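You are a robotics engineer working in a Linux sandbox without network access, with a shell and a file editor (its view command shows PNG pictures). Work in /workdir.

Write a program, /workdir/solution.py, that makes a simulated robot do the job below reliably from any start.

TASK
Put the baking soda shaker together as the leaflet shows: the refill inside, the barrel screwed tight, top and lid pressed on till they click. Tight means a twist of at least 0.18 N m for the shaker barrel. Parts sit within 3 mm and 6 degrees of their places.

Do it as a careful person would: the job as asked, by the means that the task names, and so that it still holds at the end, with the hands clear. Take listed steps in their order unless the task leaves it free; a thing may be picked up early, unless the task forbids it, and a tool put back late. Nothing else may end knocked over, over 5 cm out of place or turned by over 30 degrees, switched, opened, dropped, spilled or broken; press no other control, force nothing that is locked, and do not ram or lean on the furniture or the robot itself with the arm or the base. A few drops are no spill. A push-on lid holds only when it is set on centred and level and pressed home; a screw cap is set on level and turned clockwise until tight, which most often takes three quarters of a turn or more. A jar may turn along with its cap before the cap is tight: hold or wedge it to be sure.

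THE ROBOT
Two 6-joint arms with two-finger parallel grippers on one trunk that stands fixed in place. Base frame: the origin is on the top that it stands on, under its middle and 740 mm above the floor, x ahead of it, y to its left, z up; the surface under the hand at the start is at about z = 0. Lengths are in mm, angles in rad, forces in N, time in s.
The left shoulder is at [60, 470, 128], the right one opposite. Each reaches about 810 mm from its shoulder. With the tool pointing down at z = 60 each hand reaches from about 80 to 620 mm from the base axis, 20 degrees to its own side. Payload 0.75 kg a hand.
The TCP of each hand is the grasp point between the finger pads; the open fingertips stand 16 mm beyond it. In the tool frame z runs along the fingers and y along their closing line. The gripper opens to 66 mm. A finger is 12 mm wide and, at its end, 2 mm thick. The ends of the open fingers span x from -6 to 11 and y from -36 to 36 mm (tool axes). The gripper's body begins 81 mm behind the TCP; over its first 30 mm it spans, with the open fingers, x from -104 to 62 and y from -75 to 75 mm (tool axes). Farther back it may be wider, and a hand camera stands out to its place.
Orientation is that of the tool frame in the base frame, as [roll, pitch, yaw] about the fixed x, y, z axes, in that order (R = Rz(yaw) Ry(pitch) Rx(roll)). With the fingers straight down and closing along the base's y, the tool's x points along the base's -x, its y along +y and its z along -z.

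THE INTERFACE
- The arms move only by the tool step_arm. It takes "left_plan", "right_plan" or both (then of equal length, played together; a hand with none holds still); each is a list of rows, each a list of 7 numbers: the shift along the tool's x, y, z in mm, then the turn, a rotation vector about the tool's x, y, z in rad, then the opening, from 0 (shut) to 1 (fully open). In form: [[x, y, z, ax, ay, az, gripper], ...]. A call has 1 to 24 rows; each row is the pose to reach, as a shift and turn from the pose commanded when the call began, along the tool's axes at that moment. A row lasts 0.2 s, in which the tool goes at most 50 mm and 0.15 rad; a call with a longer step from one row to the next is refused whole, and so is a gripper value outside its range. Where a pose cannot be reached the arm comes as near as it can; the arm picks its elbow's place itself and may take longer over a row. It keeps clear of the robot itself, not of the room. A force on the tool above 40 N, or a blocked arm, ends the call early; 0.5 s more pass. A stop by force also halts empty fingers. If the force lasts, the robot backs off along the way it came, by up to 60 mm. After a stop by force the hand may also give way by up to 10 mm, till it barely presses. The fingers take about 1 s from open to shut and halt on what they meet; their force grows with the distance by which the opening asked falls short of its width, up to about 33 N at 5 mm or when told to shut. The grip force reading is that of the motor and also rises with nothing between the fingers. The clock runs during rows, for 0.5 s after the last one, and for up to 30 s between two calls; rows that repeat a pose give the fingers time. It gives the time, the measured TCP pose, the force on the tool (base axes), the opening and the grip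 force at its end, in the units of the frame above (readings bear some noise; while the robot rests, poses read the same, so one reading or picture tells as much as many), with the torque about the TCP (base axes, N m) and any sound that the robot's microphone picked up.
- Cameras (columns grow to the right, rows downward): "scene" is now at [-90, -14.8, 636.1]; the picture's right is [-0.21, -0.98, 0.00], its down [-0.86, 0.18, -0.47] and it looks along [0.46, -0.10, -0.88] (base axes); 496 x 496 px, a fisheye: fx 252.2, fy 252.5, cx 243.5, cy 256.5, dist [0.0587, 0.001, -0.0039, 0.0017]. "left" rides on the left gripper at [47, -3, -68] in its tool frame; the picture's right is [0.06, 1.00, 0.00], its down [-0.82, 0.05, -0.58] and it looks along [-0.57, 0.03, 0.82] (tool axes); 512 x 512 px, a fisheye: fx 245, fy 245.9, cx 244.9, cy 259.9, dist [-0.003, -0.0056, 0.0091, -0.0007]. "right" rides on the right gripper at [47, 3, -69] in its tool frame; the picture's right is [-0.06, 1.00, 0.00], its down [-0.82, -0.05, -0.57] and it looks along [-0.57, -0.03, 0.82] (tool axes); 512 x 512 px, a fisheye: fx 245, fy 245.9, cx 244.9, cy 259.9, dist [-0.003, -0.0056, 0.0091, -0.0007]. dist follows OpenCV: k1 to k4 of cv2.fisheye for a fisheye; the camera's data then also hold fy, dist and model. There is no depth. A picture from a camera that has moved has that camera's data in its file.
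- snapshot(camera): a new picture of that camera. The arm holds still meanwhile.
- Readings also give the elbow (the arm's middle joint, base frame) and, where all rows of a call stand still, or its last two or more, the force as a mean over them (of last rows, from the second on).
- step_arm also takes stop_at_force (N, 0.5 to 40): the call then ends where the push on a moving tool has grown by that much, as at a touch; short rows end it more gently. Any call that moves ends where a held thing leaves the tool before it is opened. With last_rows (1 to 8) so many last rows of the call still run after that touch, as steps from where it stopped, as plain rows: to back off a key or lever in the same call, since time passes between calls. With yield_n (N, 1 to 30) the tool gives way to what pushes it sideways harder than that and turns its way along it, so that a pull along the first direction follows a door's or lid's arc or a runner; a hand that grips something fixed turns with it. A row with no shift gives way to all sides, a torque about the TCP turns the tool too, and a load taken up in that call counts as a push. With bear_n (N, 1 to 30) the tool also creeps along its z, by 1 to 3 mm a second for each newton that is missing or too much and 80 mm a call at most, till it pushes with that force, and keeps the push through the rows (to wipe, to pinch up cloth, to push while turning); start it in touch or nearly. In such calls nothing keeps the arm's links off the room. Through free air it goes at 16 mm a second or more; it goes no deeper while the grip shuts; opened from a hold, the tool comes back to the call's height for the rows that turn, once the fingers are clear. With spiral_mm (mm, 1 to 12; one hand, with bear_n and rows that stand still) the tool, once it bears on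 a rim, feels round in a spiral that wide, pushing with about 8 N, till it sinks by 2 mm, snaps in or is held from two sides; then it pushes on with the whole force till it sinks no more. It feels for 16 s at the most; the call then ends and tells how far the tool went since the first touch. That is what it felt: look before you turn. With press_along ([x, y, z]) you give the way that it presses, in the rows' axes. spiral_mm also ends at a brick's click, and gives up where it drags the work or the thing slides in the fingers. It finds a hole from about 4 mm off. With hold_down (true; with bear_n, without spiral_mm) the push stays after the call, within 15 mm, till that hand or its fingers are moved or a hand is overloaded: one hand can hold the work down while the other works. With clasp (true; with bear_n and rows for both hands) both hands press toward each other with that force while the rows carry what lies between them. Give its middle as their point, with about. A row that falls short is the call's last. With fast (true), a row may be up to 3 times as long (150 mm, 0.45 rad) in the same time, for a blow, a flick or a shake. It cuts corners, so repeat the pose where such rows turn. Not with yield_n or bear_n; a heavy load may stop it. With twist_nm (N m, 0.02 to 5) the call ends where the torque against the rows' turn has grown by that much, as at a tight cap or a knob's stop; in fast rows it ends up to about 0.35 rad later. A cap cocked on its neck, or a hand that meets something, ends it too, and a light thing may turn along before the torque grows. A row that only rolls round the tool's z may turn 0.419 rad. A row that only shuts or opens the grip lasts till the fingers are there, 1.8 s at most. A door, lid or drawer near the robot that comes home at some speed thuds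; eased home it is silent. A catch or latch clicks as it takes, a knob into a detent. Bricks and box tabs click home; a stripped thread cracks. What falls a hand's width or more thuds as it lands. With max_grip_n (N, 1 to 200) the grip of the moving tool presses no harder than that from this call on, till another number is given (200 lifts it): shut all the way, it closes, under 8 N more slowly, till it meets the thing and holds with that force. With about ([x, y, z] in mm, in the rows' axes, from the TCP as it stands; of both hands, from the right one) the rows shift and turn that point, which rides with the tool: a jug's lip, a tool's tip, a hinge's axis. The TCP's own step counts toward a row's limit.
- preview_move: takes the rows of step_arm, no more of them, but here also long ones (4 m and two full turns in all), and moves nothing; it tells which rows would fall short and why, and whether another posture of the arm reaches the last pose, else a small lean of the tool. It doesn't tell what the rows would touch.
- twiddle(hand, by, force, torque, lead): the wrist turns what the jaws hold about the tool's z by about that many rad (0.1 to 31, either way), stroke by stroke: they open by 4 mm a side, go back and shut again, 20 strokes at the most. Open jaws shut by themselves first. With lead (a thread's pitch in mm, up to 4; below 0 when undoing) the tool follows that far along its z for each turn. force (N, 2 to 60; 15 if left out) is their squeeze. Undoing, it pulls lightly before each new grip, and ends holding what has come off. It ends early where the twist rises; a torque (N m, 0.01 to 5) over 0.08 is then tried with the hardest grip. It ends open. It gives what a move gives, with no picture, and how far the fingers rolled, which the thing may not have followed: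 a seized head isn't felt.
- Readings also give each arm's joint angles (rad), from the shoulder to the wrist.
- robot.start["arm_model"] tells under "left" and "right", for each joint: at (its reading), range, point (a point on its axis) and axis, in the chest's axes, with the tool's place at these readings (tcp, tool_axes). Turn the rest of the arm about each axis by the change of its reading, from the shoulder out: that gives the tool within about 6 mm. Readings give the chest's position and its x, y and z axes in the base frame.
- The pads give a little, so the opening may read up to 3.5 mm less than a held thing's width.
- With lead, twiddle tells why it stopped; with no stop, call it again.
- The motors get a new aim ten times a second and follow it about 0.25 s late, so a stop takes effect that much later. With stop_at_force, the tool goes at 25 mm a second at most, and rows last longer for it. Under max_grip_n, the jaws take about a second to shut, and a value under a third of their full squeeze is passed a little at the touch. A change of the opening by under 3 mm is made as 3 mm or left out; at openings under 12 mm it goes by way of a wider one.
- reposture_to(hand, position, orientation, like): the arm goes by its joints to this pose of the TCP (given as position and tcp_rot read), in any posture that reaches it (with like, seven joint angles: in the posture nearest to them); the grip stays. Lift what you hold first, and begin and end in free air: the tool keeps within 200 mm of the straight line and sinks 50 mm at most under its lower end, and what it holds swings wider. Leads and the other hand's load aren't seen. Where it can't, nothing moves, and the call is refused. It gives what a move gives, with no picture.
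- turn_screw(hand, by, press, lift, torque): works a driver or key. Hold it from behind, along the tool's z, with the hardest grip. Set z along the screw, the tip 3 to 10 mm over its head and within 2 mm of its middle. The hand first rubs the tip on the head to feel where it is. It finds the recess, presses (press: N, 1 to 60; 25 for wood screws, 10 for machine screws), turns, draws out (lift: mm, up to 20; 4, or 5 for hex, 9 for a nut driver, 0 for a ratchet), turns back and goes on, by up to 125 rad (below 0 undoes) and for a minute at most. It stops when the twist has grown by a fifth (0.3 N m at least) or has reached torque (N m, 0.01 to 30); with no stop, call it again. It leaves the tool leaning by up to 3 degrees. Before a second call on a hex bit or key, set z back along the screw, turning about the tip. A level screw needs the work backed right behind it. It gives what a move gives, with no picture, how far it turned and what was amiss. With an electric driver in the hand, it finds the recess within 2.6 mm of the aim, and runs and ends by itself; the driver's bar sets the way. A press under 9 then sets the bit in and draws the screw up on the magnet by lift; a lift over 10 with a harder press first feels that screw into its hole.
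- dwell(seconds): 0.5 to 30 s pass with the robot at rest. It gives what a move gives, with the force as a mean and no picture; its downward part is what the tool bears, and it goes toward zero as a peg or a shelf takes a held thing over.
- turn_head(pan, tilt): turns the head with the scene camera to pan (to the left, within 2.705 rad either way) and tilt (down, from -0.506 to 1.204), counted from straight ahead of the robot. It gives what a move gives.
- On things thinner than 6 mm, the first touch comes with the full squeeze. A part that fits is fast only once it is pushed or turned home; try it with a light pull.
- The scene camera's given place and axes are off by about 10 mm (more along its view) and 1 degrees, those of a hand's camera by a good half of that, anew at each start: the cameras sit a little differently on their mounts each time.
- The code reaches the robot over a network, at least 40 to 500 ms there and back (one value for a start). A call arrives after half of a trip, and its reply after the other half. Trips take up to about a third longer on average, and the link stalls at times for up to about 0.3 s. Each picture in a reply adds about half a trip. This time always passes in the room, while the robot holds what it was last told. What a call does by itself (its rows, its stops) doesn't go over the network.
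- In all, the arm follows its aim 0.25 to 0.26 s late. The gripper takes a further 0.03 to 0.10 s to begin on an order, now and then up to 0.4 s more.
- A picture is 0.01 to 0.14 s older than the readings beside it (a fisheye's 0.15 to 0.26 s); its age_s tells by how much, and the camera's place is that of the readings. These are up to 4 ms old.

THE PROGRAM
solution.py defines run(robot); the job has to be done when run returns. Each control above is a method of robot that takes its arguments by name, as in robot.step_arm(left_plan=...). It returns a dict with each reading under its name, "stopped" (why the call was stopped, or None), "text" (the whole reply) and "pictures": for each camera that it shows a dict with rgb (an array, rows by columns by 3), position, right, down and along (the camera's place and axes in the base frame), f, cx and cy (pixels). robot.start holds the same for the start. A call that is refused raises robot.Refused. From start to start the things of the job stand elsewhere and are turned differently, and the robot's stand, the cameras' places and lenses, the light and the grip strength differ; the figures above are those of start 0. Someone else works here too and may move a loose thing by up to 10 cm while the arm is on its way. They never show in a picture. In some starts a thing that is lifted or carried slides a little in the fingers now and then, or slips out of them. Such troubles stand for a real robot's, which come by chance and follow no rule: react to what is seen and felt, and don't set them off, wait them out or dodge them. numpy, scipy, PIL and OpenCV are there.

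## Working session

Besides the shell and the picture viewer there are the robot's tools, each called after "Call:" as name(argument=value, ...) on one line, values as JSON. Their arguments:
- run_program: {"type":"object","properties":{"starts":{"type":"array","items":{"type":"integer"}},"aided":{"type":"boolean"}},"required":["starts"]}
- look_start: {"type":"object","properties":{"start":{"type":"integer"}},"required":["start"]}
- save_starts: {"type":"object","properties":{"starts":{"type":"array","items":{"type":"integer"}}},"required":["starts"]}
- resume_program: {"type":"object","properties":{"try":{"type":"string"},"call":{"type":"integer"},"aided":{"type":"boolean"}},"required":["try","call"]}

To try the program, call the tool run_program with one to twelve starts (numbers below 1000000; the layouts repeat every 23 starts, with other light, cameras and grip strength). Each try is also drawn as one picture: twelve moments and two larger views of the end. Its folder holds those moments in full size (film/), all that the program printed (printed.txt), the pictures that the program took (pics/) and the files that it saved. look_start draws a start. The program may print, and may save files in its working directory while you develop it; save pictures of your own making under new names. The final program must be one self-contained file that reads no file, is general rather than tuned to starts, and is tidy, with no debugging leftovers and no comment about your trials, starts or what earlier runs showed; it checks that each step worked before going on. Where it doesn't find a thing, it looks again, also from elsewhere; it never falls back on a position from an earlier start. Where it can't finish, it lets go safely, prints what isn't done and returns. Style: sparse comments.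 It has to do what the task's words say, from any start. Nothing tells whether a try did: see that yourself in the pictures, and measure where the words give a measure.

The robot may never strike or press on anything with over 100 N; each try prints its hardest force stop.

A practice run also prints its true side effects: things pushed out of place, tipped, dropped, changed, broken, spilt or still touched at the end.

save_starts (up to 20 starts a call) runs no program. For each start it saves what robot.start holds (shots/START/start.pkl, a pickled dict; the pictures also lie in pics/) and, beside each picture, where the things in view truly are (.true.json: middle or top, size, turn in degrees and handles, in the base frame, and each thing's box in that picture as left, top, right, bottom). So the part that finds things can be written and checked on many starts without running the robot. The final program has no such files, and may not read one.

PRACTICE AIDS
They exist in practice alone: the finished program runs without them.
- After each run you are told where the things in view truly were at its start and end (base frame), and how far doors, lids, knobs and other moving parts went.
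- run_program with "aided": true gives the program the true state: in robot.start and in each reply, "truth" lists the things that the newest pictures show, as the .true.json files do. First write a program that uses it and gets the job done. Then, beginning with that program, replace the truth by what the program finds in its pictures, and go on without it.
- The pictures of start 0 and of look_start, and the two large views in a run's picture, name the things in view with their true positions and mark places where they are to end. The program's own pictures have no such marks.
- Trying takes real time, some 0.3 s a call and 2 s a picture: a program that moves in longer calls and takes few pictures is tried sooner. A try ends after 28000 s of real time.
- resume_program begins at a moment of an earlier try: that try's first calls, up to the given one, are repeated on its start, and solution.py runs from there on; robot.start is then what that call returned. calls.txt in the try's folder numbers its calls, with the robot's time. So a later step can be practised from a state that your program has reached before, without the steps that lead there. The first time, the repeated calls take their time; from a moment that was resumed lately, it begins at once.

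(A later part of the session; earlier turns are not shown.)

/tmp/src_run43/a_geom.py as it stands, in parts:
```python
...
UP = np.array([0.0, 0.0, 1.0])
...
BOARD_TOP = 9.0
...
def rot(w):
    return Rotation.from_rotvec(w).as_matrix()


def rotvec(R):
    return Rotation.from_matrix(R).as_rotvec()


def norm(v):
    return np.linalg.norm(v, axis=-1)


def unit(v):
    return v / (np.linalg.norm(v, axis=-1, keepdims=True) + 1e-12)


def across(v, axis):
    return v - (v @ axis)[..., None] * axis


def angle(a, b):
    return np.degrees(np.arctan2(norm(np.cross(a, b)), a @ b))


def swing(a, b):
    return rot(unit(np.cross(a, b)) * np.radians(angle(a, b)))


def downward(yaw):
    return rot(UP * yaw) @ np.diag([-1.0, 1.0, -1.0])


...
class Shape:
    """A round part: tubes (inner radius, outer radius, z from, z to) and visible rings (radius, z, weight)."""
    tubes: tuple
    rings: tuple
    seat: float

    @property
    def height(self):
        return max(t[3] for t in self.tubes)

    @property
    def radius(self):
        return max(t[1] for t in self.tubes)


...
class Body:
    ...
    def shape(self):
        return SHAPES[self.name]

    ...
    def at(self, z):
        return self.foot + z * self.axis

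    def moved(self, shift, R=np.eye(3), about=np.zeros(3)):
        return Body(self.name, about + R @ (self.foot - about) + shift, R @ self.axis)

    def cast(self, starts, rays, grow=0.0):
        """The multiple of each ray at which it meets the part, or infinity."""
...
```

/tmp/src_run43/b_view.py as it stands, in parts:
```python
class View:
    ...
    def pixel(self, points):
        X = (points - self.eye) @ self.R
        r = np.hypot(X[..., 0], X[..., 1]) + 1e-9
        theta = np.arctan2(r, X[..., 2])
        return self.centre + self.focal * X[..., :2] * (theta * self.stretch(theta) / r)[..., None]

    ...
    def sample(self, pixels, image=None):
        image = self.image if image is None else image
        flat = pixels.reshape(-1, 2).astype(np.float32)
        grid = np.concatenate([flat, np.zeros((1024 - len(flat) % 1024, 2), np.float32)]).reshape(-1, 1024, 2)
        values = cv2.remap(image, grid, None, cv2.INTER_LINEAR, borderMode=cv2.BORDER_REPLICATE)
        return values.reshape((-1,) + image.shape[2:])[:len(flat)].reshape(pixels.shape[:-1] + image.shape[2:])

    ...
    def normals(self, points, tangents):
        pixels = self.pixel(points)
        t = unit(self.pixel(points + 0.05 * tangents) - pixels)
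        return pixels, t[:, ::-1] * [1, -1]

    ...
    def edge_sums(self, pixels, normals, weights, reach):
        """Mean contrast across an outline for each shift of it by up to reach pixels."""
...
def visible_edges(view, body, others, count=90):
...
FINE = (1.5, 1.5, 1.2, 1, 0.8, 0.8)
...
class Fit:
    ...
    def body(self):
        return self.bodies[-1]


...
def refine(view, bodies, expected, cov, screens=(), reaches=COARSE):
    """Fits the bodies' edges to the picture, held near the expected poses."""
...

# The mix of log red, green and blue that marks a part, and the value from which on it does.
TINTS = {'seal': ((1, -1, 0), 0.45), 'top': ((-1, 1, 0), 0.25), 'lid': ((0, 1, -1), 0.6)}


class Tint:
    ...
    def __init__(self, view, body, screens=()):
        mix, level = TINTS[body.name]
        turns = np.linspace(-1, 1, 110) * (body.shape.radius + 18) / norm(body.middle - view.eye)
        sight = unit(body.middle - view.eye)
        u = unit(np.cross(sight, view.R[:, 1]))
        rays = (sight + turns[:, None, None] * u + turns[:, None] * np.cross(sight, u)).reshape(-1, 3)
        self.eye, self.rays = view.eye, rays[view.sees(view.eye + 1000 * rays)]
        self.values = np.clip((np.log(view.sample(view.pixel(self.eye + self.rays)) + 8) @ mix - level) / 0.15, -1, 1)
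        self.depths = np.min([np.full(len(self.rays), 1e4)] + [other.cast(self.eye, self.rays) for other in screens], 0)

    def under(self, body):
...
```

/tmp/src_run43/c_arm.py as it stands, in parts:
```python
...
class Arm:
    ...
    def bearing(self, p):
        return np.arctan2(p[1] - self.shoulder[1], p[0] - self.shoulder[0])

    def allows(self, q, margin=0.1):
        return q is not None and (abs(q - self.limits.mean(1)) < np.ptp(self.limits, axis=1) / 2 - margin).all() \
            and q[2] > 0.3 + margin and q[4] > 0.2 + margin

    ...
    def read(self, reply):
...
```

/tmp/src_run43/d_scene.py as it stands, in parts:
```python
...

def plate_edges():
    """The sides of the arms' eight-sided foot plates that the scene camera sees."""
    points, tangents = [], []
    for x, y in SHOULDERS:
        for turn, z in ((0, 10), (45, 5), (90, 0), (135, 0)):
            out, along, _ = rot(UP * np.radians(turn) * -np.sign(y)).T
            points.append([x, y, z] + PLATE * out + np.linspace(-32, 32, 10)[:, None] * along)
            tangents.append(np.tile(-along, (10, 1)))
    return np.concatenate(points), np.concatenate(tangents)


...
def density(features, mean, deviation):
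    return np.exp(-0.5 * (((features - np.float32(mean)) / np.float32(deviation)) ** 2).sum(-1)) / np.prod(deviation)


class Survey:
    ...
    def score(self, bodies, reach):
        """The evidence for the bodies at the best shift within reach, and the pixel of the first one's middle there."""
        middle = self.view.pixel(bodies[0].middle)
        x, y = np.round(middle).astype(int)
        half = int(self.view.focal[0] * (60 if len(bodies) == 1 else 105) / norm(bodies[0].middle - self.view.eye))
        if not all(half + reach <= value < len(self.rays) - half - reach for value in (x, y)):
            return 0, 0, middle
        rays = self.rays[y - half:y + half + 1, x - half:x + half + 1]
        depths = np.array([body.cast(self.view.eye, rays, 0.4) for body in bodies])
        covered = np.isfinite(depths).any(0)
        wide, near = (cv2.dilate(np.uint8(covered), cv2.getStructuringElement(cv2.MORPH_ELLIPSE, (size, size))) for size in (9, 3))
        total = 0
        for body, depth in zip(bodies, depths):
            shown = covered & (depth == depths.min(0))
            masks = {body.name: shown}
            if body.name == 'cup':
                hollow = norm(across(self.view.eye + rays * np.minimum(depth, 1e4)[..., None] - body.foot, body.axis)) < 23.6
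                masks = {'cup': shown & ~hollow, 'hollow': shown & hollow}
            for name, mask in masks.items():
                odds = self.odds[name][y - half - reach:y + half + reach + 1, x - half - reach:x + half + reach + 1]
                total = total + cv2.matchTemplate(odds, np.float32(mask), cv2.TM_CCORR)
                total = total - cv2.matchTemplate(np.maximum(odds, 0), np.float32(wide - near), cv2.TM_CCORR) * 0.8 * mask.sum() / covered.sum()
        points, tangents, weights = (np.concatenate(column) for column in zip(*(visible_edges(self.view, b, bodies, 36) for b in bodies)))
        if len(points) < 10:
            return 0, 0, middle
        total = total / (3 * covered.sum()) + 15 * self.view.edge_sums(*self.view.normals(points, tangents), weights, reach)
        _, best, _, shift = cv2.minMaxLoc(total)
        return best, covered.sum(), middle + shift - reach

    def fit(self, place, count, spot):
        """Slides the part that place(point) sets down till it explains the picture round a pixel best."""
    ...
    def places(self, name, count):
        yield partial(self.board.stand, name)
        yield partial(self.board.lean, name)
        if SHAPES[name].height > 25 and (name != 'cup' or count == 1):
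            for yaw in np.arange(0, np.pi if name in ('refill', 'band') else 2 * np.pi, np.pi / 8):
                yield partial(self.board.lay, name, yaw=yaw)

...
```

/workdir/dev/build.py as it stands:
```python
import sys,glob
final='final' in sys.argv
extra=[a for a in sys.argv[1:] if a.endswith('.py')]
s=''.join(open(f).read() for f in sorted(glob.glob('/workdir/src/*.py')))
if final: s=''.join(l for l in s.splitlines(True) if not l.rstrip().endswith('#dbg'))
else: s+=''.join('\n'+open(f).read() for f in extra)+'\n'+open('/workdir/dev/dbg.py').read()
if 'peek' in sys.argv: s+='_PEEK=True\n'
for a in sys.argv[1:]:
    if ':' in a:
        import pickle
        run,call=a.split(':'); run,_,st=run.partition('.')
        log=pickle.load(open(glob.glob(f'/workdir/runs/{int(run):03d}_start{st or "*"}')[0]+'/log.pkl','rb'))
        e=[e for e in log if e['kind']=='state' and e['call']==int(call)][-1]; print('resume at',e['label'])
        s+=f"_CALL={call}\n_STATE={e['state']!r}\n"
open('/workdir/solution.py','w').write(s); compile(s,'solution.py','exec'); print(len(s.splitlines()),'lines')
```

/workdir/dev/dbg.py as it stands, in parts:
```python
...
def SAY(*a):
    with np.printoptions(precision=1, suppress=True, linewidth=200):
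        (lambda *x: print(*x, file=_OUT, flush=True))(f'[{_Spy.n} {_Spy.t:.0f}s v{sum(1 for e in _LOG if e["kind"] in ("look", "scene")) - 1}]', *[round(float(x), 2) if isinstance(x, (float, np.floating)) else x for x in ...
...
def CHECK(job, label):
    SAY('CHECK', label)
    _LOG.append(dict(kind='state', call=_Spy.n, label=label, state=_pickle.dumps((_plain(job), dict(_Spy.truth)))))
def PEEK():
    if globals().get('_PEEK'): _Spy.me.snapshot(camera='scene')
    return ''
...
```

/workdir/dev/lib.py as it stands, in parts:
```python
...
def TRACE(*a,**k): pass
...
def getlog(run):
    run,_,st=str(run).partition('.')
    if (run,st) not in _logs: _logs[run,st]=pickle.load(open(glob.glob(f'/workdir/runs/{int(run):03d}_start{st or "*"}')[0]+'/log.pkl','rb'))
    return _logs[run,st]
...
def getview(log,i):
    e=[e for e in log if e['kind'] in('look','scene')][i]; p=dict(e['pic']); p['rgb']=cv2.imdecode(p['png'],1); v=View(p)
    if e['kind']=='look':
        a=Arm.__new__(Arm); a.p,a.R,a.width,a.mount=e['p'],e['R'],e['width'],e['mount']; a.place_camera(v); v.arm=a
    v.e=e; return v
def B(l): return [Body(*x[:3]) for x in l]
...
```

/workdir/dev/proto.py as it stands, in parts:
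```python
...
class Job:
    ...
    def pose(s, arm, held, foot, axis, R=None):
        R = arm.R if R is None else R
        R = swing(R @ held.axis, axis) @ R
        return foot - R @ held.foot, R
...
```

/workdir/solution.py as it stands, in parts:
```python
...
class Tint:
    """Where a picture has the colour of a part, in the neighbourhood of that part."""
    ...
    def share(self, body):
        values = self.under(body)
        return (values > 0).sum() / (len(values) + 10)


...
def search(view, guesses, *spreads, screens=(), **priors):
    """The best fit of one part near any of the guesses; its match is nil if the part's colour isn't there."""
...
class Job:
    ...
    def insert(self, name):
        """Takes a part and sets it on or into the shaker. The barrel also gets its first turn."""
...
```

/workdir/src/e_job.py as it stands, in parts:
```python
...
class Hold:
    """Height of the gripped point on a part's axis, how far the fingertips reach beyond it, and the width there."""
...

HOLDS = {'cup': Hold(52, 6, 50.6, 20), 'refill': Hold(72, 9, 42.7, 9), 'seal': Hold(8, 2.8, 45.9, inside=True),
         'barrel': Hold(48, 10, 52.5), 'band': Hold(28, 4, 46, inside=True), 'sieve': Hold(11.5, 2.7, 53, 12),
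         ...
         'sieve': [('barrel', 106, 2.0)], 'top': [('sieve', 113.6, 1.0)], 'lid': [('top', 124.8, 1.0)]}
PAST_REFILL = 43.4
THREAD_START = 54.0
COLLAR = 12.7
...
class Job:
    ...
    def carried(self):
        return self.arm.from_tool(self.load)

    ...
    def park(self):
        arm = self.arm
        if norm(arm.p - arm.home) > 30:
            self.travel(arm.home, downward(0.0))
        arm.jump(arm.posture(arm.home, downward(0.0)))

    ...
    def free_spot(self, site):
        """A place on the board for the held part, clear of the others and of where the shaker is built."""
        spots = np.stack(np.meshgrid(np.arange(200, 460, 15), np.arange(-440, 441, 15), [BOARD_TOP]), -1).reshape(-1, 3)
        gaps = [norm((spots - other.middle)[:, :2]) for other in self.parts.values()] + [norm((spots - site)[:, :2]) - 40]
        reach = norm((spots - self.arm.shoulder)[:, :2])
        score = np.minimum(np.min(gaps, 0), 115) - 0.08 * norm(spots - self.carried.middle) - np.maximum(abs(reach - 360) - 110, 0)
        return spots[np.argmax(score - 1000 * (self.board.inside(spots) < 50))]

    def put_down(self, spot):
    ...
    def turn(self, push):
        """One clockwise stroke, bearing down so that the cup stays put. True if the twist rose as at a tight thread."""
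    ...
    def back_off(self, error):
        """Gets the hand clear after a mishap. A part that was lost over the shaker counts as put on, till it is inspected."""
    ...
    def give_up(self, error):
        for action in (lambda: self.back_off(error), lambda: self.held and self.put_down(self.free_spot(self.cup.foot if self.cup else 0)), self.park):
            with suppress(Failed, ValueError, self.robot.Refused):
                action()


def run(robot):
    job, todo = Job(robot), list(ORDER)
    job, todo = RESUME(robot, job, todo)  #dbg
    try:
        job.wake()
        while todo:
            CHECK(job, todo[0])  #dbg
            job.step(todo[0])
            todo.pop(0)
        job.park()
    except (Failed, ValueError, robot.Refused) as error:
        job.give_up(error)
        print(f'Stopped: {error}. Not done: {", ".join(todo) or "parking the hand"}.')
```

```bash
cd /workdir; python3 -c "import black" ; python3 -c "import pycodestyle"; python3 -c "import pyflakes"; cp -r src /tmp/src_before_tidy; awk 'length($0)>120 && $0 !~ /#dbg$/ {print FILENAME":"FNR": "$0}' src/*.py
```

```text
src/a_geom.py:68:                  ((29.9, 0, 0.7), (29.9, 4.6, 0.5), (29.3, 39.7, 1), (25.4, 39.9, 0.6), (25.3, 57.8, 0.6), (23.5, 57.8, 1.3)), 0.0),
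src/a_geom.py:72:                     ((29.6, 0, 0.8), (29.6, 12.7, 0.6), (26.5, 12.9, 0.7), (26.3, 58, 1), (23.3, 58, 1), (23.3, 12.7, 0.6), (26.4, 0, 0.8)), 48.0),
src/a_geom.py:74:     'sieve': Shape(((0, 20.7, 0, 7.4), (0, 26.5, 7.4, 15)), ((20.7, 0, 0.4), (26.5, 7.4, 0.5), (26.5, 15, 1), (18.9, 15, 0.7)), 98.6),
src/a_geom.py:75:     'top': Shape(((0, 29.7, 0, 22.3), (0, 20.8, 22.3, 31)), ((29.7, 0, 0.8), (29.7, 22.3, 1), (20.8, 31, 0.6), (21, 22.5, 0.4)), 93.8),
src/b_view.py:138:     """Covariance of the bodies' poses: a shared shift (mm) and tilt (degrees) along R, and each one's own (side, height, tilt)."""
src/b_view.py:235:         best = max([best] + [refine(view, bodies, expected, cov, screens, FINE) for bodies in starts], key=lambda fit: fit.merit)
src/c_arm.py:92:         self.reading = np.array(reply[self.side + '_position']), Rotation.from_euler('xyz', reply[self.side + '_tcp_rot']).as_matrix()
src/c_arm.py:154:         """Goes straight to a pose. The wrist stands in for turns of base and shoulder too small to beat their friction."""
src/c_arm.py:236:             polygon = np.vstack([far[::-1], tip[::-1], outer, outer[-1] + [wide, -15], [outer[-1, 0] + wide, 600], [far[-1, 0], 600]])
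src/d_scene.py:8: LOOKS = {'hollow': ((-1.6, 0.03, 0.0, 1.5), (0.5, 0.05, 0.06, 0.5)), 'cup': ((-0.38, 0.05, 0.06, 1.4), (0.25, 0.05, 0.08, 0.5)),
src/d_scene.py:9:          'refill': ((0.17, 0.01, 0.03, 1.1), (0.2, 0.04, 0.04, 0.6)), 'seal': ((-0.52, 0.42, 0.2, 1.4), (0.16, 0.12, 0.06, 0.5)),
src/d_scene.py:10:          'barrel': ((-0.02, 0.025, 0.02, 1.3), (0.2, 0.03, 0.04, 0.5)), 'band': ((-0.95, 0.05, 0.06, 1.5), (0.33, 0.05, 0.07, 0.5)),
src/d_scene.py:11:          'sieve': ((-0.08, 0.025, 0.015, 1.4), (0.22, 0.03, 0.04, 0.5)), 'top': ((-0.55, -0.62, 0.07, 1.2), (0.18, 0.25, 0.06, 0.6)),
src/d_scene.py:13: BARE = ((0.85, ((0, 0, 0, 0.25), (0.05, 0.015, 0.018, 0.3))), (0.15, ((-0.3, 0.01, 0.01, 0.4), (0.3, 0.025, 0.03, 0.35))),
src/d_scene.py:33:     mask = cv2.morphologyEx((abs(warmth - wood) < (wood - table) / 2).astype(np.uint8), cv2.MORPH_OPEN, np.ones((9, 9), np.uint8))
src/d_scene.py:52:         ground = view.eye + self.rays * ((BOARD_TOP / 2 - view.eye[2]) / np.minimum(self.rays[..., 2], -0.01))[..., None]
src/d_scene.py:66:         background = sum(share * density(bare, *look) for share, look in BARE) + 0.03 * np.max(list(likely.values()), 0) + 1
src/d_scene.py:67:         self.odds = {name: free * np.float32(np.clip(np.log(value / background), -3, 3)) for name, value in likely.items()}
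src/d_scene.py:87:         wide, near = (cv2.dilate(np.uint8(covered), cv2.getStructuringElement(cv2.MORPH_ELLIPSE, (size, size))) for size in (9, 3))
src/d_scene.py:93:                 hollow = norm(across(self.view.eye + rays * np.minimum(depth, 1e4)[..., None] - body.foot, body.axis)) < 23.6
src/d_scene.py:98:                 total = total - cv2.matchTemplate(np.maximum(odds, 0), np.float32(wide - near), cv2.TM_CCORR) * 0.8 * mask.sum() / covered.sum()
src/d_scene.py:99:         points, tangents, weights = (np.concatenate(column) for column in zip(*(visible_edges(self.view, b, bodies, 36) for b in bodies)))
src/d_scene.py:102:         total = total / (3 * covered.sum()) + 15 * self.view.edge_sums(*self.view.normals(points, tangents), weights, reach)
src/d_scene.py:138:                 score, area, bodies = max((self.fit(place, count, spot) for place in self.places(name, count)), key=lambda fit: fit[0])
src/d_scene.py:140:                 score -= 0.65 + 0.25 * sum(body.name == name and norm(body.middle - bodies[0].middle) < 20 for body in doubted)
src/e_job.py:67:     ends = [refill.at(heights[:, None, None]) + arc for heights in (np.arange(4.0, 17), refill.shape.height - np.arange(4.0, 17))]
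src/e_job.py:124:             for stops in ([], [(middle + 90 * unit(middle * [1, 1, 0]), 0.5)], [(hub, 0.0), (hub, 1.0)]) if arm.allows(start, 0.0) else []:
src/e_job.py:143:             rooms = np.array([min(self.room(*pose), (local @ pose[1][2]).min() + pose[0][2] - BOARD_TOP) for pose in poses])
src/e_job.py:231:                 ways = [(-rot(-level * lean) @ body.axis, sign * level, abs(lean - 0.95)) for lean in (0.8, 0.95, 1.1) for sign in (1, -1)]
src/e_job.py:234:                 turns = [(swing(UP, body.axis) @ downward(arm.bearing(body.foot) + roll) @ rot([0, lean, 0]), 2 * abs(roll) + 50 * abs(lean))
src/e_job.py:240:                 cost += 12 * sum(side == arm.side and norm(p - p0) < 25 and norm(rotvec(R0.T @ R)) < 0.7 for side, p0, R0 in self.missed)
src/e_job.py:299:         self.held = held.moved(-held.at(hold.height) * [0, 1, 0], swing(held.axis, unit(held.axis * [1, 0, 1])), held.at(hold.height))
src/e_job.py:327:         gaps = [norm((spots - other.middle)[:, :2]) for other in self.parts.values()] + [norm((spots - site)[:, :2]) - 40]
src/e_job.py:329:         score = np.minimum(np.min(gaps, 0), 115) - 0.08 * norm(spots - self.carried.middle) - np.maximum(abs(reach - 360) - 110, 0)
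src/e_job.py:385:                 cost = 40 * sum(gap < 0 for gap in gaps) + 0.2 * reach - 0.3 * min([15] + [gap for gap in gaps if gap >= 0])
src/e_job.py:397:         for roll, back, side, gap in ((-1.5, 15, 0, 35), (-1.5, 55, 0, 12), (0, 0, 0, 8), (0, 75, 0, 5), (0, 45, 40, 25), (0, 45, -40, 25),
src/e_job.py:451:         """Brings the held part's foot, or the bare fingertips, to a level over the cup's foot, on the upright line through centre."""
src/e_job.py:495:             if self.held.name == name and angle(self.held.axis, -UP) < 12 and (name != 'seal' or self.arm.width > PAST_REFILL + 1.3):
src/e_job.py:542:         """Turns the barrel stroke by stroke, with the fingertips down on its collar, till the twist rises at its seat."""
src/e_job.py:665:         """Gets the hand clear after a mishap. A part that was lost over the shaker counts as put on, till it is inspected."""
src/e_job.py:724:         for action in (lambda: self.back_off(error), lambda: self.held and self.put_down(self.free_spot(self.cup.foot if self.cup else 0)), self.park):Traceback (most recent call last):
  File "<string>", line 1, in <module>
    import black
ModuleNotFoundError: No module named 'black'
Traceback (most recent call last):
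  File "<string>", line 1, in <module>
    import pycodestyle
ModuleNotFoundError: No module named 'pycodestyle'
Traceback (most recent call last):
  File "<string>", line 1, in <module>
    import pyflakes
ModuleNotFoundError: No module named 'pyflakes'
```

```bash
cd /workdir; cat > /tmp/tidy.py <<'EOF'
def sub(path, *pairs):
    s = open(path).read()
    for a, b in pairs:
        assert s.count(a) == 1, (path, s.count(a), a)
        s = s.replace(a, b)
    open(path, 'w').write(s)

sub('src/a_geom.py',
("""                 ((29.9, 0, 0.7), (29.9, 4.6, 0.5), (29.3, 39.7, 1), (25.4, 39.9, 0.6), (25.3, 57.8, 0.6), (23.5, 57.8, 1.3)), 0.0),
""", """                 ((29.9, 0, 0.7), (29.9, 4.6, 0.5), (29.3, 39.7, 1), (25.4, 39.9, 0.6), (25.3, 57.8, 0.6),
                  (23.5, 57.8, 1.3)), 0.0),
"""),
("""                    ((29.6, 0, 0.8), (29.6, 12.7, 0.6), (26.5, 12.9, 0.7), (26.3, 58, 1), (23.3, 58, 1), (23.3, 12.7, 0.6), (26.4, 0, 0.8)), 48.0),
""", """                    ((29.6, 0, 0.8), (29.6, 12.7, 0.6), (26.5, 12.9, 0.7), (26.3, 58, 1), (23.3, 58, 1),
                     (23.3, 12.7, 0.6), (26.4, 0, 0.8)), 48.0),
"""),
("""    'sieve': Shape(((0, 20.7, 0, 7.4), (0, 26.5, 7.4, 15)), ((20.7, 0, 0.4),""", """    'sieve': Shape(((0, 20.7, 0, 7.4), (0, 26.5, 7.4, 15)),
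                   ((20.7, 0, 0.4),"""),
("""    'top': Shape(((0, 29.7, 0, 22.3), (0, 20.8, 22.3, 31)), ((29.7, 0, 0.8),""", """    'top': Shape(((0, 29.7, 0, 22.3), (0, 20.8, 22.3, 31)),
                 ((29.7, 0, 0.8),"""),
('''"""A round part: tubes (inner radius, outer radius, z from, z to) and visible rings (radius, z, weight)."""''',
 '''"""A round part: tubes (inner radius, outer radius, z from, z to), edges (radius, z, weight), height of its seat."""'''),
)

sub('src/b_view.py',
('''"""Covariance of the bodies' poses: a shared shift (mm) and tilt (degrees) along R, and each one's own (side, height, tilt)."""''',
 '''"""Covariance of poses: a shared shift (mm) and tilt (degrees) along R, and each body's own (side, height, tilt)."""'''),
("""        best = max([best] + [refine(view, bodies, expected, cov, screens, FINE) for bodies in starts], key=lambda fit: fit.merit)
""", """        fits = [refine(view, bodies, expected, cov, screens, FINE) for bodies in starts]
        best = max([best, *fits], key=lambda fit: fit.merit)
"""),
("""# The mix of log red, green and blue that marks a part, and the value from which on it does.
TINTS = {'seal': ((1, -1, 0), 0.45), 'top': ((-1, 1, 0), 0.25), 'lid': ((0, 1, -1), 0.6)}
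""", """# The mix of log red, green and blue that marks a part, and by how much it has to exceed that of the grey fingers.
TINTS = {'seal': ((1, -1, 0), 0.44), 'top': ((-1, 1, 0), 0.25), 'lid': ((0, 1, -1), 0.3)}
"""),
("""        self.values = np.clip((np.log(view.sample(view.pixel(self.eye + self.rays)) + 8) @ mix - level) / 0.15, -1, 1)
        self.depths = np.min([np.full(len(self.rays), 1e4)] + [other.cast(self.eye, self.rays) for other in screens], 0)
""", """        fingers = (cv2.erode(view.fingers[0], np.ones((15, 15), np.uint8)) > 0) & (view.blind == 0)
        colours = np.log((view.sample(view.pixel(self.eye + self.rays)) + 8) / view.image[fingers].mean(0))
        self.values = np.clip((colours @ mix - level) / 0.15, -1, 1)
        self.depths = np.min([np.full(len(self.rays), 1e4)] + [other.cast(self.eye, self.rays) for other in screens], 0)
"""),
)

sub('src/c_arm.py',
("""        self.reading = np.array(reply[self.side + '_position']), Rotation.from_euler('xyz', reply[self.side + '_tcp_rot']).as_matrix()
""", """        turn = Rotation.from_euler('xyz', reply[self.side + '_tcp_rot'])
        self.reading = np.array(reply[self.side + '_position']), turn.as_matrix()
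"""),
('''"""Goes straight to a pose. The wrist stands in for turns of base and shoulder too small to beat their friction."""''',
 '''"""Goes straight to a pose. The wrist stands in for turns of base and shoulder too small to beat friction."""'''),
("""            polygon = np.vstack([far[::-1], tip[::-1], outer, outer[-1] + [wide, -15], [outer[-1, 0] + wide, 600], [far[-1, 0], 600]])
""", """            corners = [outer[-1] + [wide, -15], [outer[-1, 0] + wide, 600], [far[-1, 0], 600]]
            polygon = np.vstack([far[::-1], tip[::-1], outer, corners])
"""),
)

s = open('src/d_scene.py').read()
a, b = s.index("LOOKS = {"), s.index("\n\ndef plate_edges")
s = s[:a] + """LOOKS = {
    'hollow': ((-1.6, 0.03, 0.0, 1.5), (0.5, 0.05, 0.06, 0.5)),
    'cup': ((-0.38, 0.05, 0.06, 1.4), (0.25, 0.05, 0.08, 0.5)),
    'refill': ((0.17, 0.01, 0.03, 1.1), (0.2, 0.04, 0.04, 0.6)),
    'seal': ((-0.52, 0.42, 0.2, 1.4), (0.16, 0.12, 0.06, 0.5)),
    'barrel': ((-0.02, 0.025, 0.02, 1.3), (0.2, 0.03, 0.04, 0.5)),
    'band': ((-0.95, 0.05, 0.06, 1.5), (0.33, 0.05, 0.07, 0.5)),
    'sieve': ((-0.08, 0.025, 0.015, 1.4), (0.22, 0.03, 0.04, 0.5)),
    'top': ((-0.55, -0.62, 0.07, 1.2), (0.18, 0.25, 0.06, 0.6)),
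    'lid': ((-0.2, 0.18, 0.88, 0.9), (0.13, 0.04, 0.25, 0.6)),
}
BARE = (
    (0.85, ((0, 0, 0, 0.25), (0.05, 0.015, 0.018, 0.3))),
    (0.15, ((-0.3, 0.01, 0.01, 0.4), (0.3, 0.025, 0.03, 0.35))),
    (0.08, ((-0.12, 0, 0, 1.3), (0.2, 0.03, 0.04, 0.4))),
)
""" + s[b:]
open('src/d_scene.py', 'w').write(s)
sub('src/d_scene.py',
("""    mask = cv2.morphologyEx((abs(warmth - wood) < (wood - table) / 2).astype(np.uint8), cv2.MORPH_OPEN, np.ones((9, 9), np.uint8))
""", """    mask = (abs(warmth - wood) < (wood - table) / 2).astype(np.uint8)
    mask = cv2.morphologyEx(mask, cv2.MORPH_OPEN, np.ones((9, 9), np.uint8))
"""),
("""        ground = view.eye + self.rays * ((BOARD_TOP / 2 - view.eye[2]) / np.minimum(self.rays[..., 2], -0.01))[..., None]
""", """        ground = view.eye + self.rays * ((BOARD_TOP / 2 - view.eye[2]) / np.minimum(self.rays[..., 2:], -0.01))
"""),
("""        background = sum(share * density(bare, *look) for share, look in BARE) + 0.03 * np.max(list(likely.values()), 0) + 1
        self.odds = {name: free * np.float32(np.clip(np.log(value / background), -3, 3)) for name, value in likely.items()}
""", """        other = sum(share * density(bare, *look) for share, look in BARE) + 0.03 * np.max(list(likely.values()), 0) + 1
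        self.odds = {name: free * np.float32(np.clip(np.log(value / other), -3, 3)) for name, value in likely.items()}
"""),
("""        wide, near = (cv2.dilate(np.uint8(covered), cv2.getStructuringElement(cv2.MORPH_ELLIPSE, (size, size))) for size in (9, 3))
""", """        wide, near = (cv2.dilate(np.uint8(covered), cv2.getStructuringElement(cv2.MORPH_ELLIPSE, (size, size)))
                      for size in (9, 3))
"""),
("""                hollow = norm(across(self.view.eye + rays * np.minimum(depth, 1e4)[..., None] - body.foot, body.axis)) < 23.6
""", """                surface = self.view.eye + rays * np.minimum(depth, 1e4)[..., None]
                hollow = norm(across(surface - body.foot, body.axis)) < 23.6
"""),
("""                total = total + cv2.matchTemplate(odds, np.float32(mask), cv2.TM_CCORR)
                total = total - cv2.matchTemplate(np.maximum(odds, 0), np.float32(wide - near), cv2.TM_CCORR) * 0.8 * mask.sum() / covered.sum()
        points, tangents, weights = (np.concatenate(column) for column in zip(*(visible_edges(self.view, b, bodies, 36) for b in bodies)))
""", """                within = cv2.matchTemplate(odds, np.float32(mask), cv2.TM_CCORR)
                around = cv2.matchTemplate(np.maximum(odds, 0), np.float32(wide - near), cv2.TM_CCORR)
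                total = total + within - around * 0.8 * mask.sum() / covered.sum()
        edges = [visible_edges(self.view, body, bodies, 36) for body in bodies]
        points, tangents, weights = (np.concatenate(column) for column in zip(*edges))
"""),
("""        total = total / (3 * covered.sum()) + 15 * self.view.edge_sums(*self.view.normals(points, tangents), weights, reach)
        _, best, _, shift = cv2.minMaxLoc(total)
""", """        contrast = self.view.edge_sums(*self.view.normals(points, tangents), weights, reach)
        _, best, _, shift = cv2.minMaxLoc(total / (3 * covered.sum()) + 15 * contrast)
"""),
("""                score, area, bodies = max((self.fit(place, count, spot) for place in self.places(name, count)), key=lambda fit: fit[0])
""", """                fits = [self.fit(place, count, spot) for place in self.places(name, count)]
                score, area, bodies = max(fits, key=lambda fit: fit[0])
"""),
("""                score -= 0.65 + 0.25 * sum(body.name == name and norm(body.middle - bodies[0].middle) < 20 for body in doubted)
""", """                doubts = sum(body.name == name and norm(body.middle - bodies[0].middle) < 20 for body in doubted)
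                score -= 0.65 + 0.25 * doubts
"""),
)

sub('src/e_job.py',
("""HOLDS = {'cup': Hold(52, 6, 50.6, 20), 'refill': Hold(72, 9, 42.7, 9), 'seal': Hold(8, 2.8, 45.9, inside=True),""",
 """HOLDS = {'cup': Hold(52, 6, 50.6, 20), 'refill': Hold(72, 9, 42.7, 9), 'seal': Hold(8, 2.9, 45.9, inside=True),"""),
("""    ends = [refill.at(heights[:, None, None]) + arc for heights in (np.arange(4.0, 17), refill.shape.height - np.arange(4.0, 17))]
""", """    heights = np.arange(4.0, 17)[:, None, None]
    ends = refill.at(heights) + arc, refill.at(refill.shape.height - heights) + arc
"""),
("""            for stops in ([], [(middle + 90 * unit(middle * [1, 1, 0]), 0.5)], [(hub, 0.0), (hub, 1.0)]) if arm.allows(start, 0.0) else []:
""", """            if not arm.allows(start, 0.0):
                continue
            for stops in [], [(middle + 90 * unit(middle * [1, 1, 0]), 0.5)], [(hub, 0.0), (hub, 1.0)]:
"""),
("""            rooms = np.array([min(self.room(*pose), (local @ pose[1][2]).min() + pose[0][2] - BOARD_TOP) for pose in poses])
""", """            heights = [(local @ turn[2]).min() + place[2] - BOARD_TOP for place, turn in poses]
            rooms = np.minimum([self.room(*pose) for pose in poses], heights)
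"""),
("""                ways = [(-rot(-level * lean) @ body.axis, sign * level, abs(lean - 0.95)) for lean in (0.8, 0.95, 1.1) for sign in (1, -1)]
""", """                ways = [(-rot(-level * lean) @ body.axis, sign * level, abs(lean - 0.95))
                        for lean in (0.8, 0.95, 1.1) for sign in (1, -1)]
"""),
("""                turns = [(swing(UP, body.axis) @ downward(arm.bearing(body.foot) + roll) @ rot([0, lean, 0]), 2 * abs(roll) + 50 * abs(lean))
""", """                tilt, bearing = swing(UP, body.axis), arm.bearing(body.foot)
                turns = [(tilt @ downward(bearing + roll) @ rot([0, lean, 0]), 2 * abs(roll) + 50 * abs(lean))
"""),
("""                cost += 12 * sum(side == arm.side and norm(p - p0) < 25 and norm(rotvec(R0.T @ R)) < 0.7 for side, p0, R0 in self.missed)
""", """                cost += 12 * sum(side == arm.side and norm(p - p0) < 25 and norm(rotvec(R0.T @ R)) < 0.7
                                 for side, p0, R0 in self.missed)
"""),
("""        self.held = held.moved(-held.at(hold.height) * [0, 1, 0], swing(held.axis, unit(held.axis * [1, 0, 1])), held.at(hold.height))
""", """        pinched = held.at(hold.height)
        self.held = held.moved(-pinched * [0, 1, 0], swing(held.axis, unit(held.axis * [1, 0, 1])), pinched)
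"""),
("""        gaps = [norm((spots - other.middle)[:, :2]) for other in self.parts.values()] + [norm((spots - site)[:, :2]) - 40]
        reach = norm((spots - self.arm.shoulder)[:, :2])
        score = np.minimum(np.min(gaps, 0), 115) - 0.08 * norm(spots - self.carried.middle) - np.maximum(abs(reach - 360) - 110, 0)
""", """        gaps = [norm((spots - other.middle)[:, :2]) for other in self.parts.values()]
        room = np.minimum(np.min([*gaps, norm((spots - site)[:, :2]) - 40], 0), 115)
        reach = norm((spots - self.arm.shoulder)[:, :2])
        score = room - 0.08 * norm(spots - self.carried.middle) - np.maximum(abs(reach - 360) - 110, 0)
"""),
("""                cost = 40 * sum(gap < 0 for gap in gaps) + 0.2 * reach - 0.3 * min([15] + [gap for gap in gaps if gap >= 0])
""", """                room = min([15] + [gap for gap in gaps if gap >= 0])
                cost = 40 * sum(gap < 0 for gap in gaps) + 0.2 * reach - 0.3 * room
"""),
("""        for roll, back, side, gap in ((-1.5, 15, 0, 35), (-1.5, 55, 0, 12), (0, 0, 0, 8), (0, 75, 0, 5), (0, 45, 40, 25), (0, 45, -40, 25),
                                      (0, 40, 0, 70), (1.5, 0, 0, 15), (1.5, 50, 0, 15)):
""", """        for roll, back, side, gap in VIEWPOINTS:
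"""),
("""PAST_REFILL = 43.4
""", """# Where a hand looks at the cup from: its roll, its shifts back and aside, and the gap under its fingertips.
VIEWPOINTS = ((-1.5, 15, 0, 35), (-1.5, 55, 0, 12), (0, 0, 0, 8), (0, 75, 0, 5), (0, 45, 40, 25), (0, 45, -40, 25),
              (0, 40, 0, 70), (1.5, 0, 0, 15), (1.5, 50, 0, 15))
PAST_REFILL = 43.4
"""),
('''"""Brings the held part's foot, or the bare fingertips, to a level over the cup's foot, on the upright line through centre."""''',
 '''"""Brings the held part's foot, or the bare fingertips, in line with centre, to a level over the cup's foot."""'''),
("""            if self.held.name == name and angle(self.held.axis, -UP) < 12 and (name != 'seal' or self.arm.width > PAST_REFILL + 1.3):
""", """            can_let_go = name != 'seal' or self.arm.width > PAST_REFILL + 1.3
            if self.held.name == name and angle(self.held.axis, -UP) < 12 and can_let_go:
"""),
('''"""Turns the barrel stroke by stroke, with the fingertips down on its collar, till the twist rises at its seat."""''',
 '''"""Turns the barrel stroke by stroke, with the fingertips on its collar, till the twist rises at its seat."""'''),
('''"""Gets the hand clear after a mishap. A part that was lost over the shaker counts as put on, till it is inspected."""''',
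 '''"""Gets the hand clear after a mishap. A part lost over the shaker counts as put on, till it is inspected."""'''),
("""        for action in (lambda: self.back_off(error), lambda: self.held and self.put_down(self.free_spot(self.cup.foot if self.cup else 0)), self.park):
            with suppress(Failed, ValueError, self.robot.Refused):
                action()
""", '''        """Sets down what is held and takes the hand away, as far as each of these can be done."""
        with suppress(Exception):
            self.back_off(error)
        with suppress(Exception):
            if self.held:
                self.put_down(self.free_spot(self.cup.foot if self.cup else np.zeros(3)))
        with suppress(Exception):
            self.park()
'''),
("""    except (Failed, ValueError, robot.Refused) as error:
        job.give_up(error)
""", """    except Exception as error:
        SAY(_tb.format_exc())  #dbg
        job.give_up(error)
"""),
)
EOF
python3 /tmp/tidy.py && awk 'length($0)>120 && $0 !~ /#dbg$/ {print FILENAME":"FNR": "$0}' src/*.py; python3 dev/build.py final; time bash dev/dryall.sh; grep -n "hand2" /tmp/*.py | head
```

```text
1619 lines
0 ok site [210.  -1.] picks 9 rows 1314 tight [] leans [] [] 10s
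1 ok site [250.   1.] picks 10 rows 1313 tight [] leans [('lid', '17.2')] [] 10s
2 ok site [210.  -0.] picks 9 rows 1216 tight [] leans [] [] 9s
3 ok site [200.  10.] picks 8 rows 1136 tight [] leans [] [] 9s
4 ok site [200.  -0.] picks 8 rows 1131 tight [] leans [] [] 9s
5 ok site [250.  -0.] picks 10 rows 1304 tight [] leans [('refill', '54.4')] [] 12s
6 ok site [210.  -0.] picks 9 rows 1248 tight [] leans [] [] 10s
7 ok site [210.   1.] picks 10 rows 1371 tight [] leans [('band', '17.2')] [] 9s
8 ok site [290.   0.] picks 8 rows 1126 tight [] leans [] [] 9s
9 ok site [210.   1.] picks 10 rows 1303 tight [(5.2, 'barrel')] leans [] [] 11s
10 ok site [270.   1.] picks 8 rows 1173 tight [] leans [] [] 10s
11 ok site [210.  30.] picks 8 rows 1158 tight [] leans [] [] 9s
12 ok site [290.  -0.] picks 10 rows 1289 tight [] leans [('refill', '54.4')] [] 10s
13 ok site [240.  -1.] picks 9 rows 1271 tight [] leans [] [] 11s
14 ok site [210.  20.] picks 9 rows 1314 tight [] leans [] [] 9s
15 ok site [230.   0.] picks 9 rows 1231 tight [] leans [] [] 9s
16 ok site [210.   1.] picks 9 rows 1295 tight [] leans [] [] 10s
17 ok site [260.  -0.] picks 9 rows 1239 tight [] leans [('sieve', '17.2')] [] 10s
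18 ok site [270.  -0.] picks 9 rows 1182 tight [] leans [] [] 9s
19 ok site [230.  -1.] picks 9 rows 1238 tight [] leans [] [] 9s
20 ok site [290.  -0.] picks 10 rows 1308 tight [(9.4, 'refill')] leans [('refill', '63.0')] [] 9s
21 ok site [210.  -1.] picks 9 rows 1254 tight [] leans [] [] 9s
22 ok site [210. -10.] picks 9 rows 1308 tight [] leans [] [] 10s
/tmp/t.py:15:        hand2=np.log(v.image[(cv2.erode(v.fingers[0],np.ones((15,15),np.uint8))>0)&(v.blind==0)].mean(0))
/tmp/t.py:16:        rows.append(dict(run=os.path.basename(d),i=e['index'],side=v.e['side'],name=name,match=e['matches'][0],share=t.share(b),inside=L[m].astype(np.float32),outside=L[~np.isfinite(b.cast(t.eye,t.rays,1.5))].astype(np.float32),hand=hand,hand2=hand2))
/tmp/t.py:22:    g=list(g); H=np.array([r['hand2'] for r in g])@FEATURES
/tmp/t2.py:7:    print(name,len(R),'median in',np.percentile([np.median((r['inside']-r['hand2'])@mix) for r in R],[0,1,5,50,100]),'bg median',np.percentile([np.median((r['outside']-r['hand2'])@mix) for r in R],[0,50,95,100]),'bg90',np.percentile([np.percentile((r['outside']-r['hand2'])@mix,90) for r in R],[0,50,95,100]))
/tmp/t2.py:9:        a=np.array([np.mean((r['inside']-r['hand2'])@mix>l) for r in R]); b=np.array([np.mean((r['outside']-r['hand2'])@mix>l) for r in R])
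real	1m57.829s
user	3m42.635s
sys	0m0.116s
```

```bash
cd /workdir; cat > /tmp/t4.py <<'EOF'
import sys; sys.path.insert(0,'/workdir/dev')
from lib import *
np.set_printoptions(precision=2)
for st in range(92,104):
    log=getlog(f'43.{st}'); out={n:[] for n in TINTS}; views={}; areas=[]
    for e in log:
        if e['kind']=='fit' and len(e['bodies'])==1 and e['bodies'][0][0] in TINTS and e['matches'][0]>0.42:
            i=e['index']
            if i not in views: views[i]=getview(log,i)
            v=views[i]; b=B(e['bodies'])[0]
            areas.append(((cv2.erode(v.fingers[0], np.ones((15, 15), np.uint8)) > 0) & (v.blind == 0)).sum())
            out[b.name].append(Tint(v,b,B(e['screens'])).share(b))
    print(st,min(areas),{n:np.sort(x)[:4] for n,x in out.items()})
EOF
OMP_NUM_THREADS=1 python3 /tmp/t4.py; python3 - <<'EOF'
import ast,re
src=open('/workdir/solution.py').read(); t=ast.parse(src)
names=[n.name for n in ast.walk(t) if isinstance(n,(ast.FunctionDef,ast.ClassDef))]+[a.asname or a.name for n in ast.walk(t) if isinstance(n,(ast.Import,ast.ImportFrom)) for a in n.names]+[x.id for n in t.body if isinstance(n,ast.Assign) for x in n.targets if isinstance(x,ast.Name)]
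print('used once:',[n for n in names if len(re.findall(r'\b'+n+r'\b',src))<2])
print([l for l in src.splitlines() if re.search(r'SAY|TRACE|CHECK|PEEK|dbg|truth|open\(|print\(',l)])
EOF
```

```text
92 55677 {'seal': array([0.87, 0.89, 0.89, 0.89]), 'top': array([0.93, 0.94, 0.94, 0.94]), 'lid': array([0.73, 0.74, 0.97, 0.97])}
93 50918 {'seal': array([0.87, 0.87, 0.89, 0.9 ]), 'top': array([0.92, 0.93, 0.93, 0.93]), 'lid': array([0.99, 0.99, 0.99, 0.99])}
94 50076 {'seal': array([0.87, 0.88, 0.89, 0.89]), 'top': array([0.94, 0.94, 0.94, 0.94]), 'lid': array([0.98, 0.99, 0.99, 0.99])}
95 43324 {'seal': array([0.87, 0.88, 0.89, 0.89]), 'top': array([0.93, 0.93, 0.94, 0.94]), 'lid': array([0.98, 0.99, 0.99, 0.99])}
96 50251 {'seal': array([0.75, 0.83, 0.84, 0.85]), 'top': array([0.91, 0.92, 0.92, 0.92]), 'lid': array([0.98, 0.98, 0.98, 0.98])}
97 52346 {'seal': array([0.79, 0.82, 0.86, 0.87]), 'top': array([0.9 , 0.92, 0.93, 0.93]), 'lid': array([0.99, 0.99, 0.99, 0.99])}
98 50635 {'seal': array([0.81, 0.85, 0.88, 0.89]), 'top': array([0.92, 0.92, 0.93, 0.93]), 'lid': array([0.98, 0.98, 0.98, 0.98])}
99 50083 {'seal': array([0.84, 0.86, 0.86, 0.87]), 'top': array([0.92, 0.92, 0.92, 0.93]), 'lid': array([0.98, 0.98, 0.98, 0.98])}
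100 48821 {'seal': array([0.87, 0.87, 0.87, 0.89]), 'top': array([0.91, 0.91, 0.92, 0.93]), 'lid': array([0.98, 0.98, 0.99, 0.99])}
101 54448 {'seal': array([0.88, 0.89, 0.9 , 0.91]), 'top': array([0.93, 0.93, 0.94, 0.94]), 'lid': array([0.96, 0.97, 0.97, 0.98])}
102 43309 {'seal': array([0.86, 0.87, 0.87, 0.87]), 'top': array([0.91, 0.91, 0.91, 0.91]), 'lid': array([0.99, 0.99, 0.99, 1.  ])}
103 44702 {'seal': array([0.87, 0.88, 0.89, 0.9 ]), 'top': array([0.93, 0.94, 0.94, 0.94]), 'lid': array([0.96, 0.96, 0.97, 0.98])}
used once: []
['        print(f\'Stopped: {error}. Not done: {", ".join(todo) or "parking the hand"}.\')']
```

```bash
cd /workdir; python3 dev/build.py final; cp -r src /tmp/src_run44
```

```text
1619 lines
```

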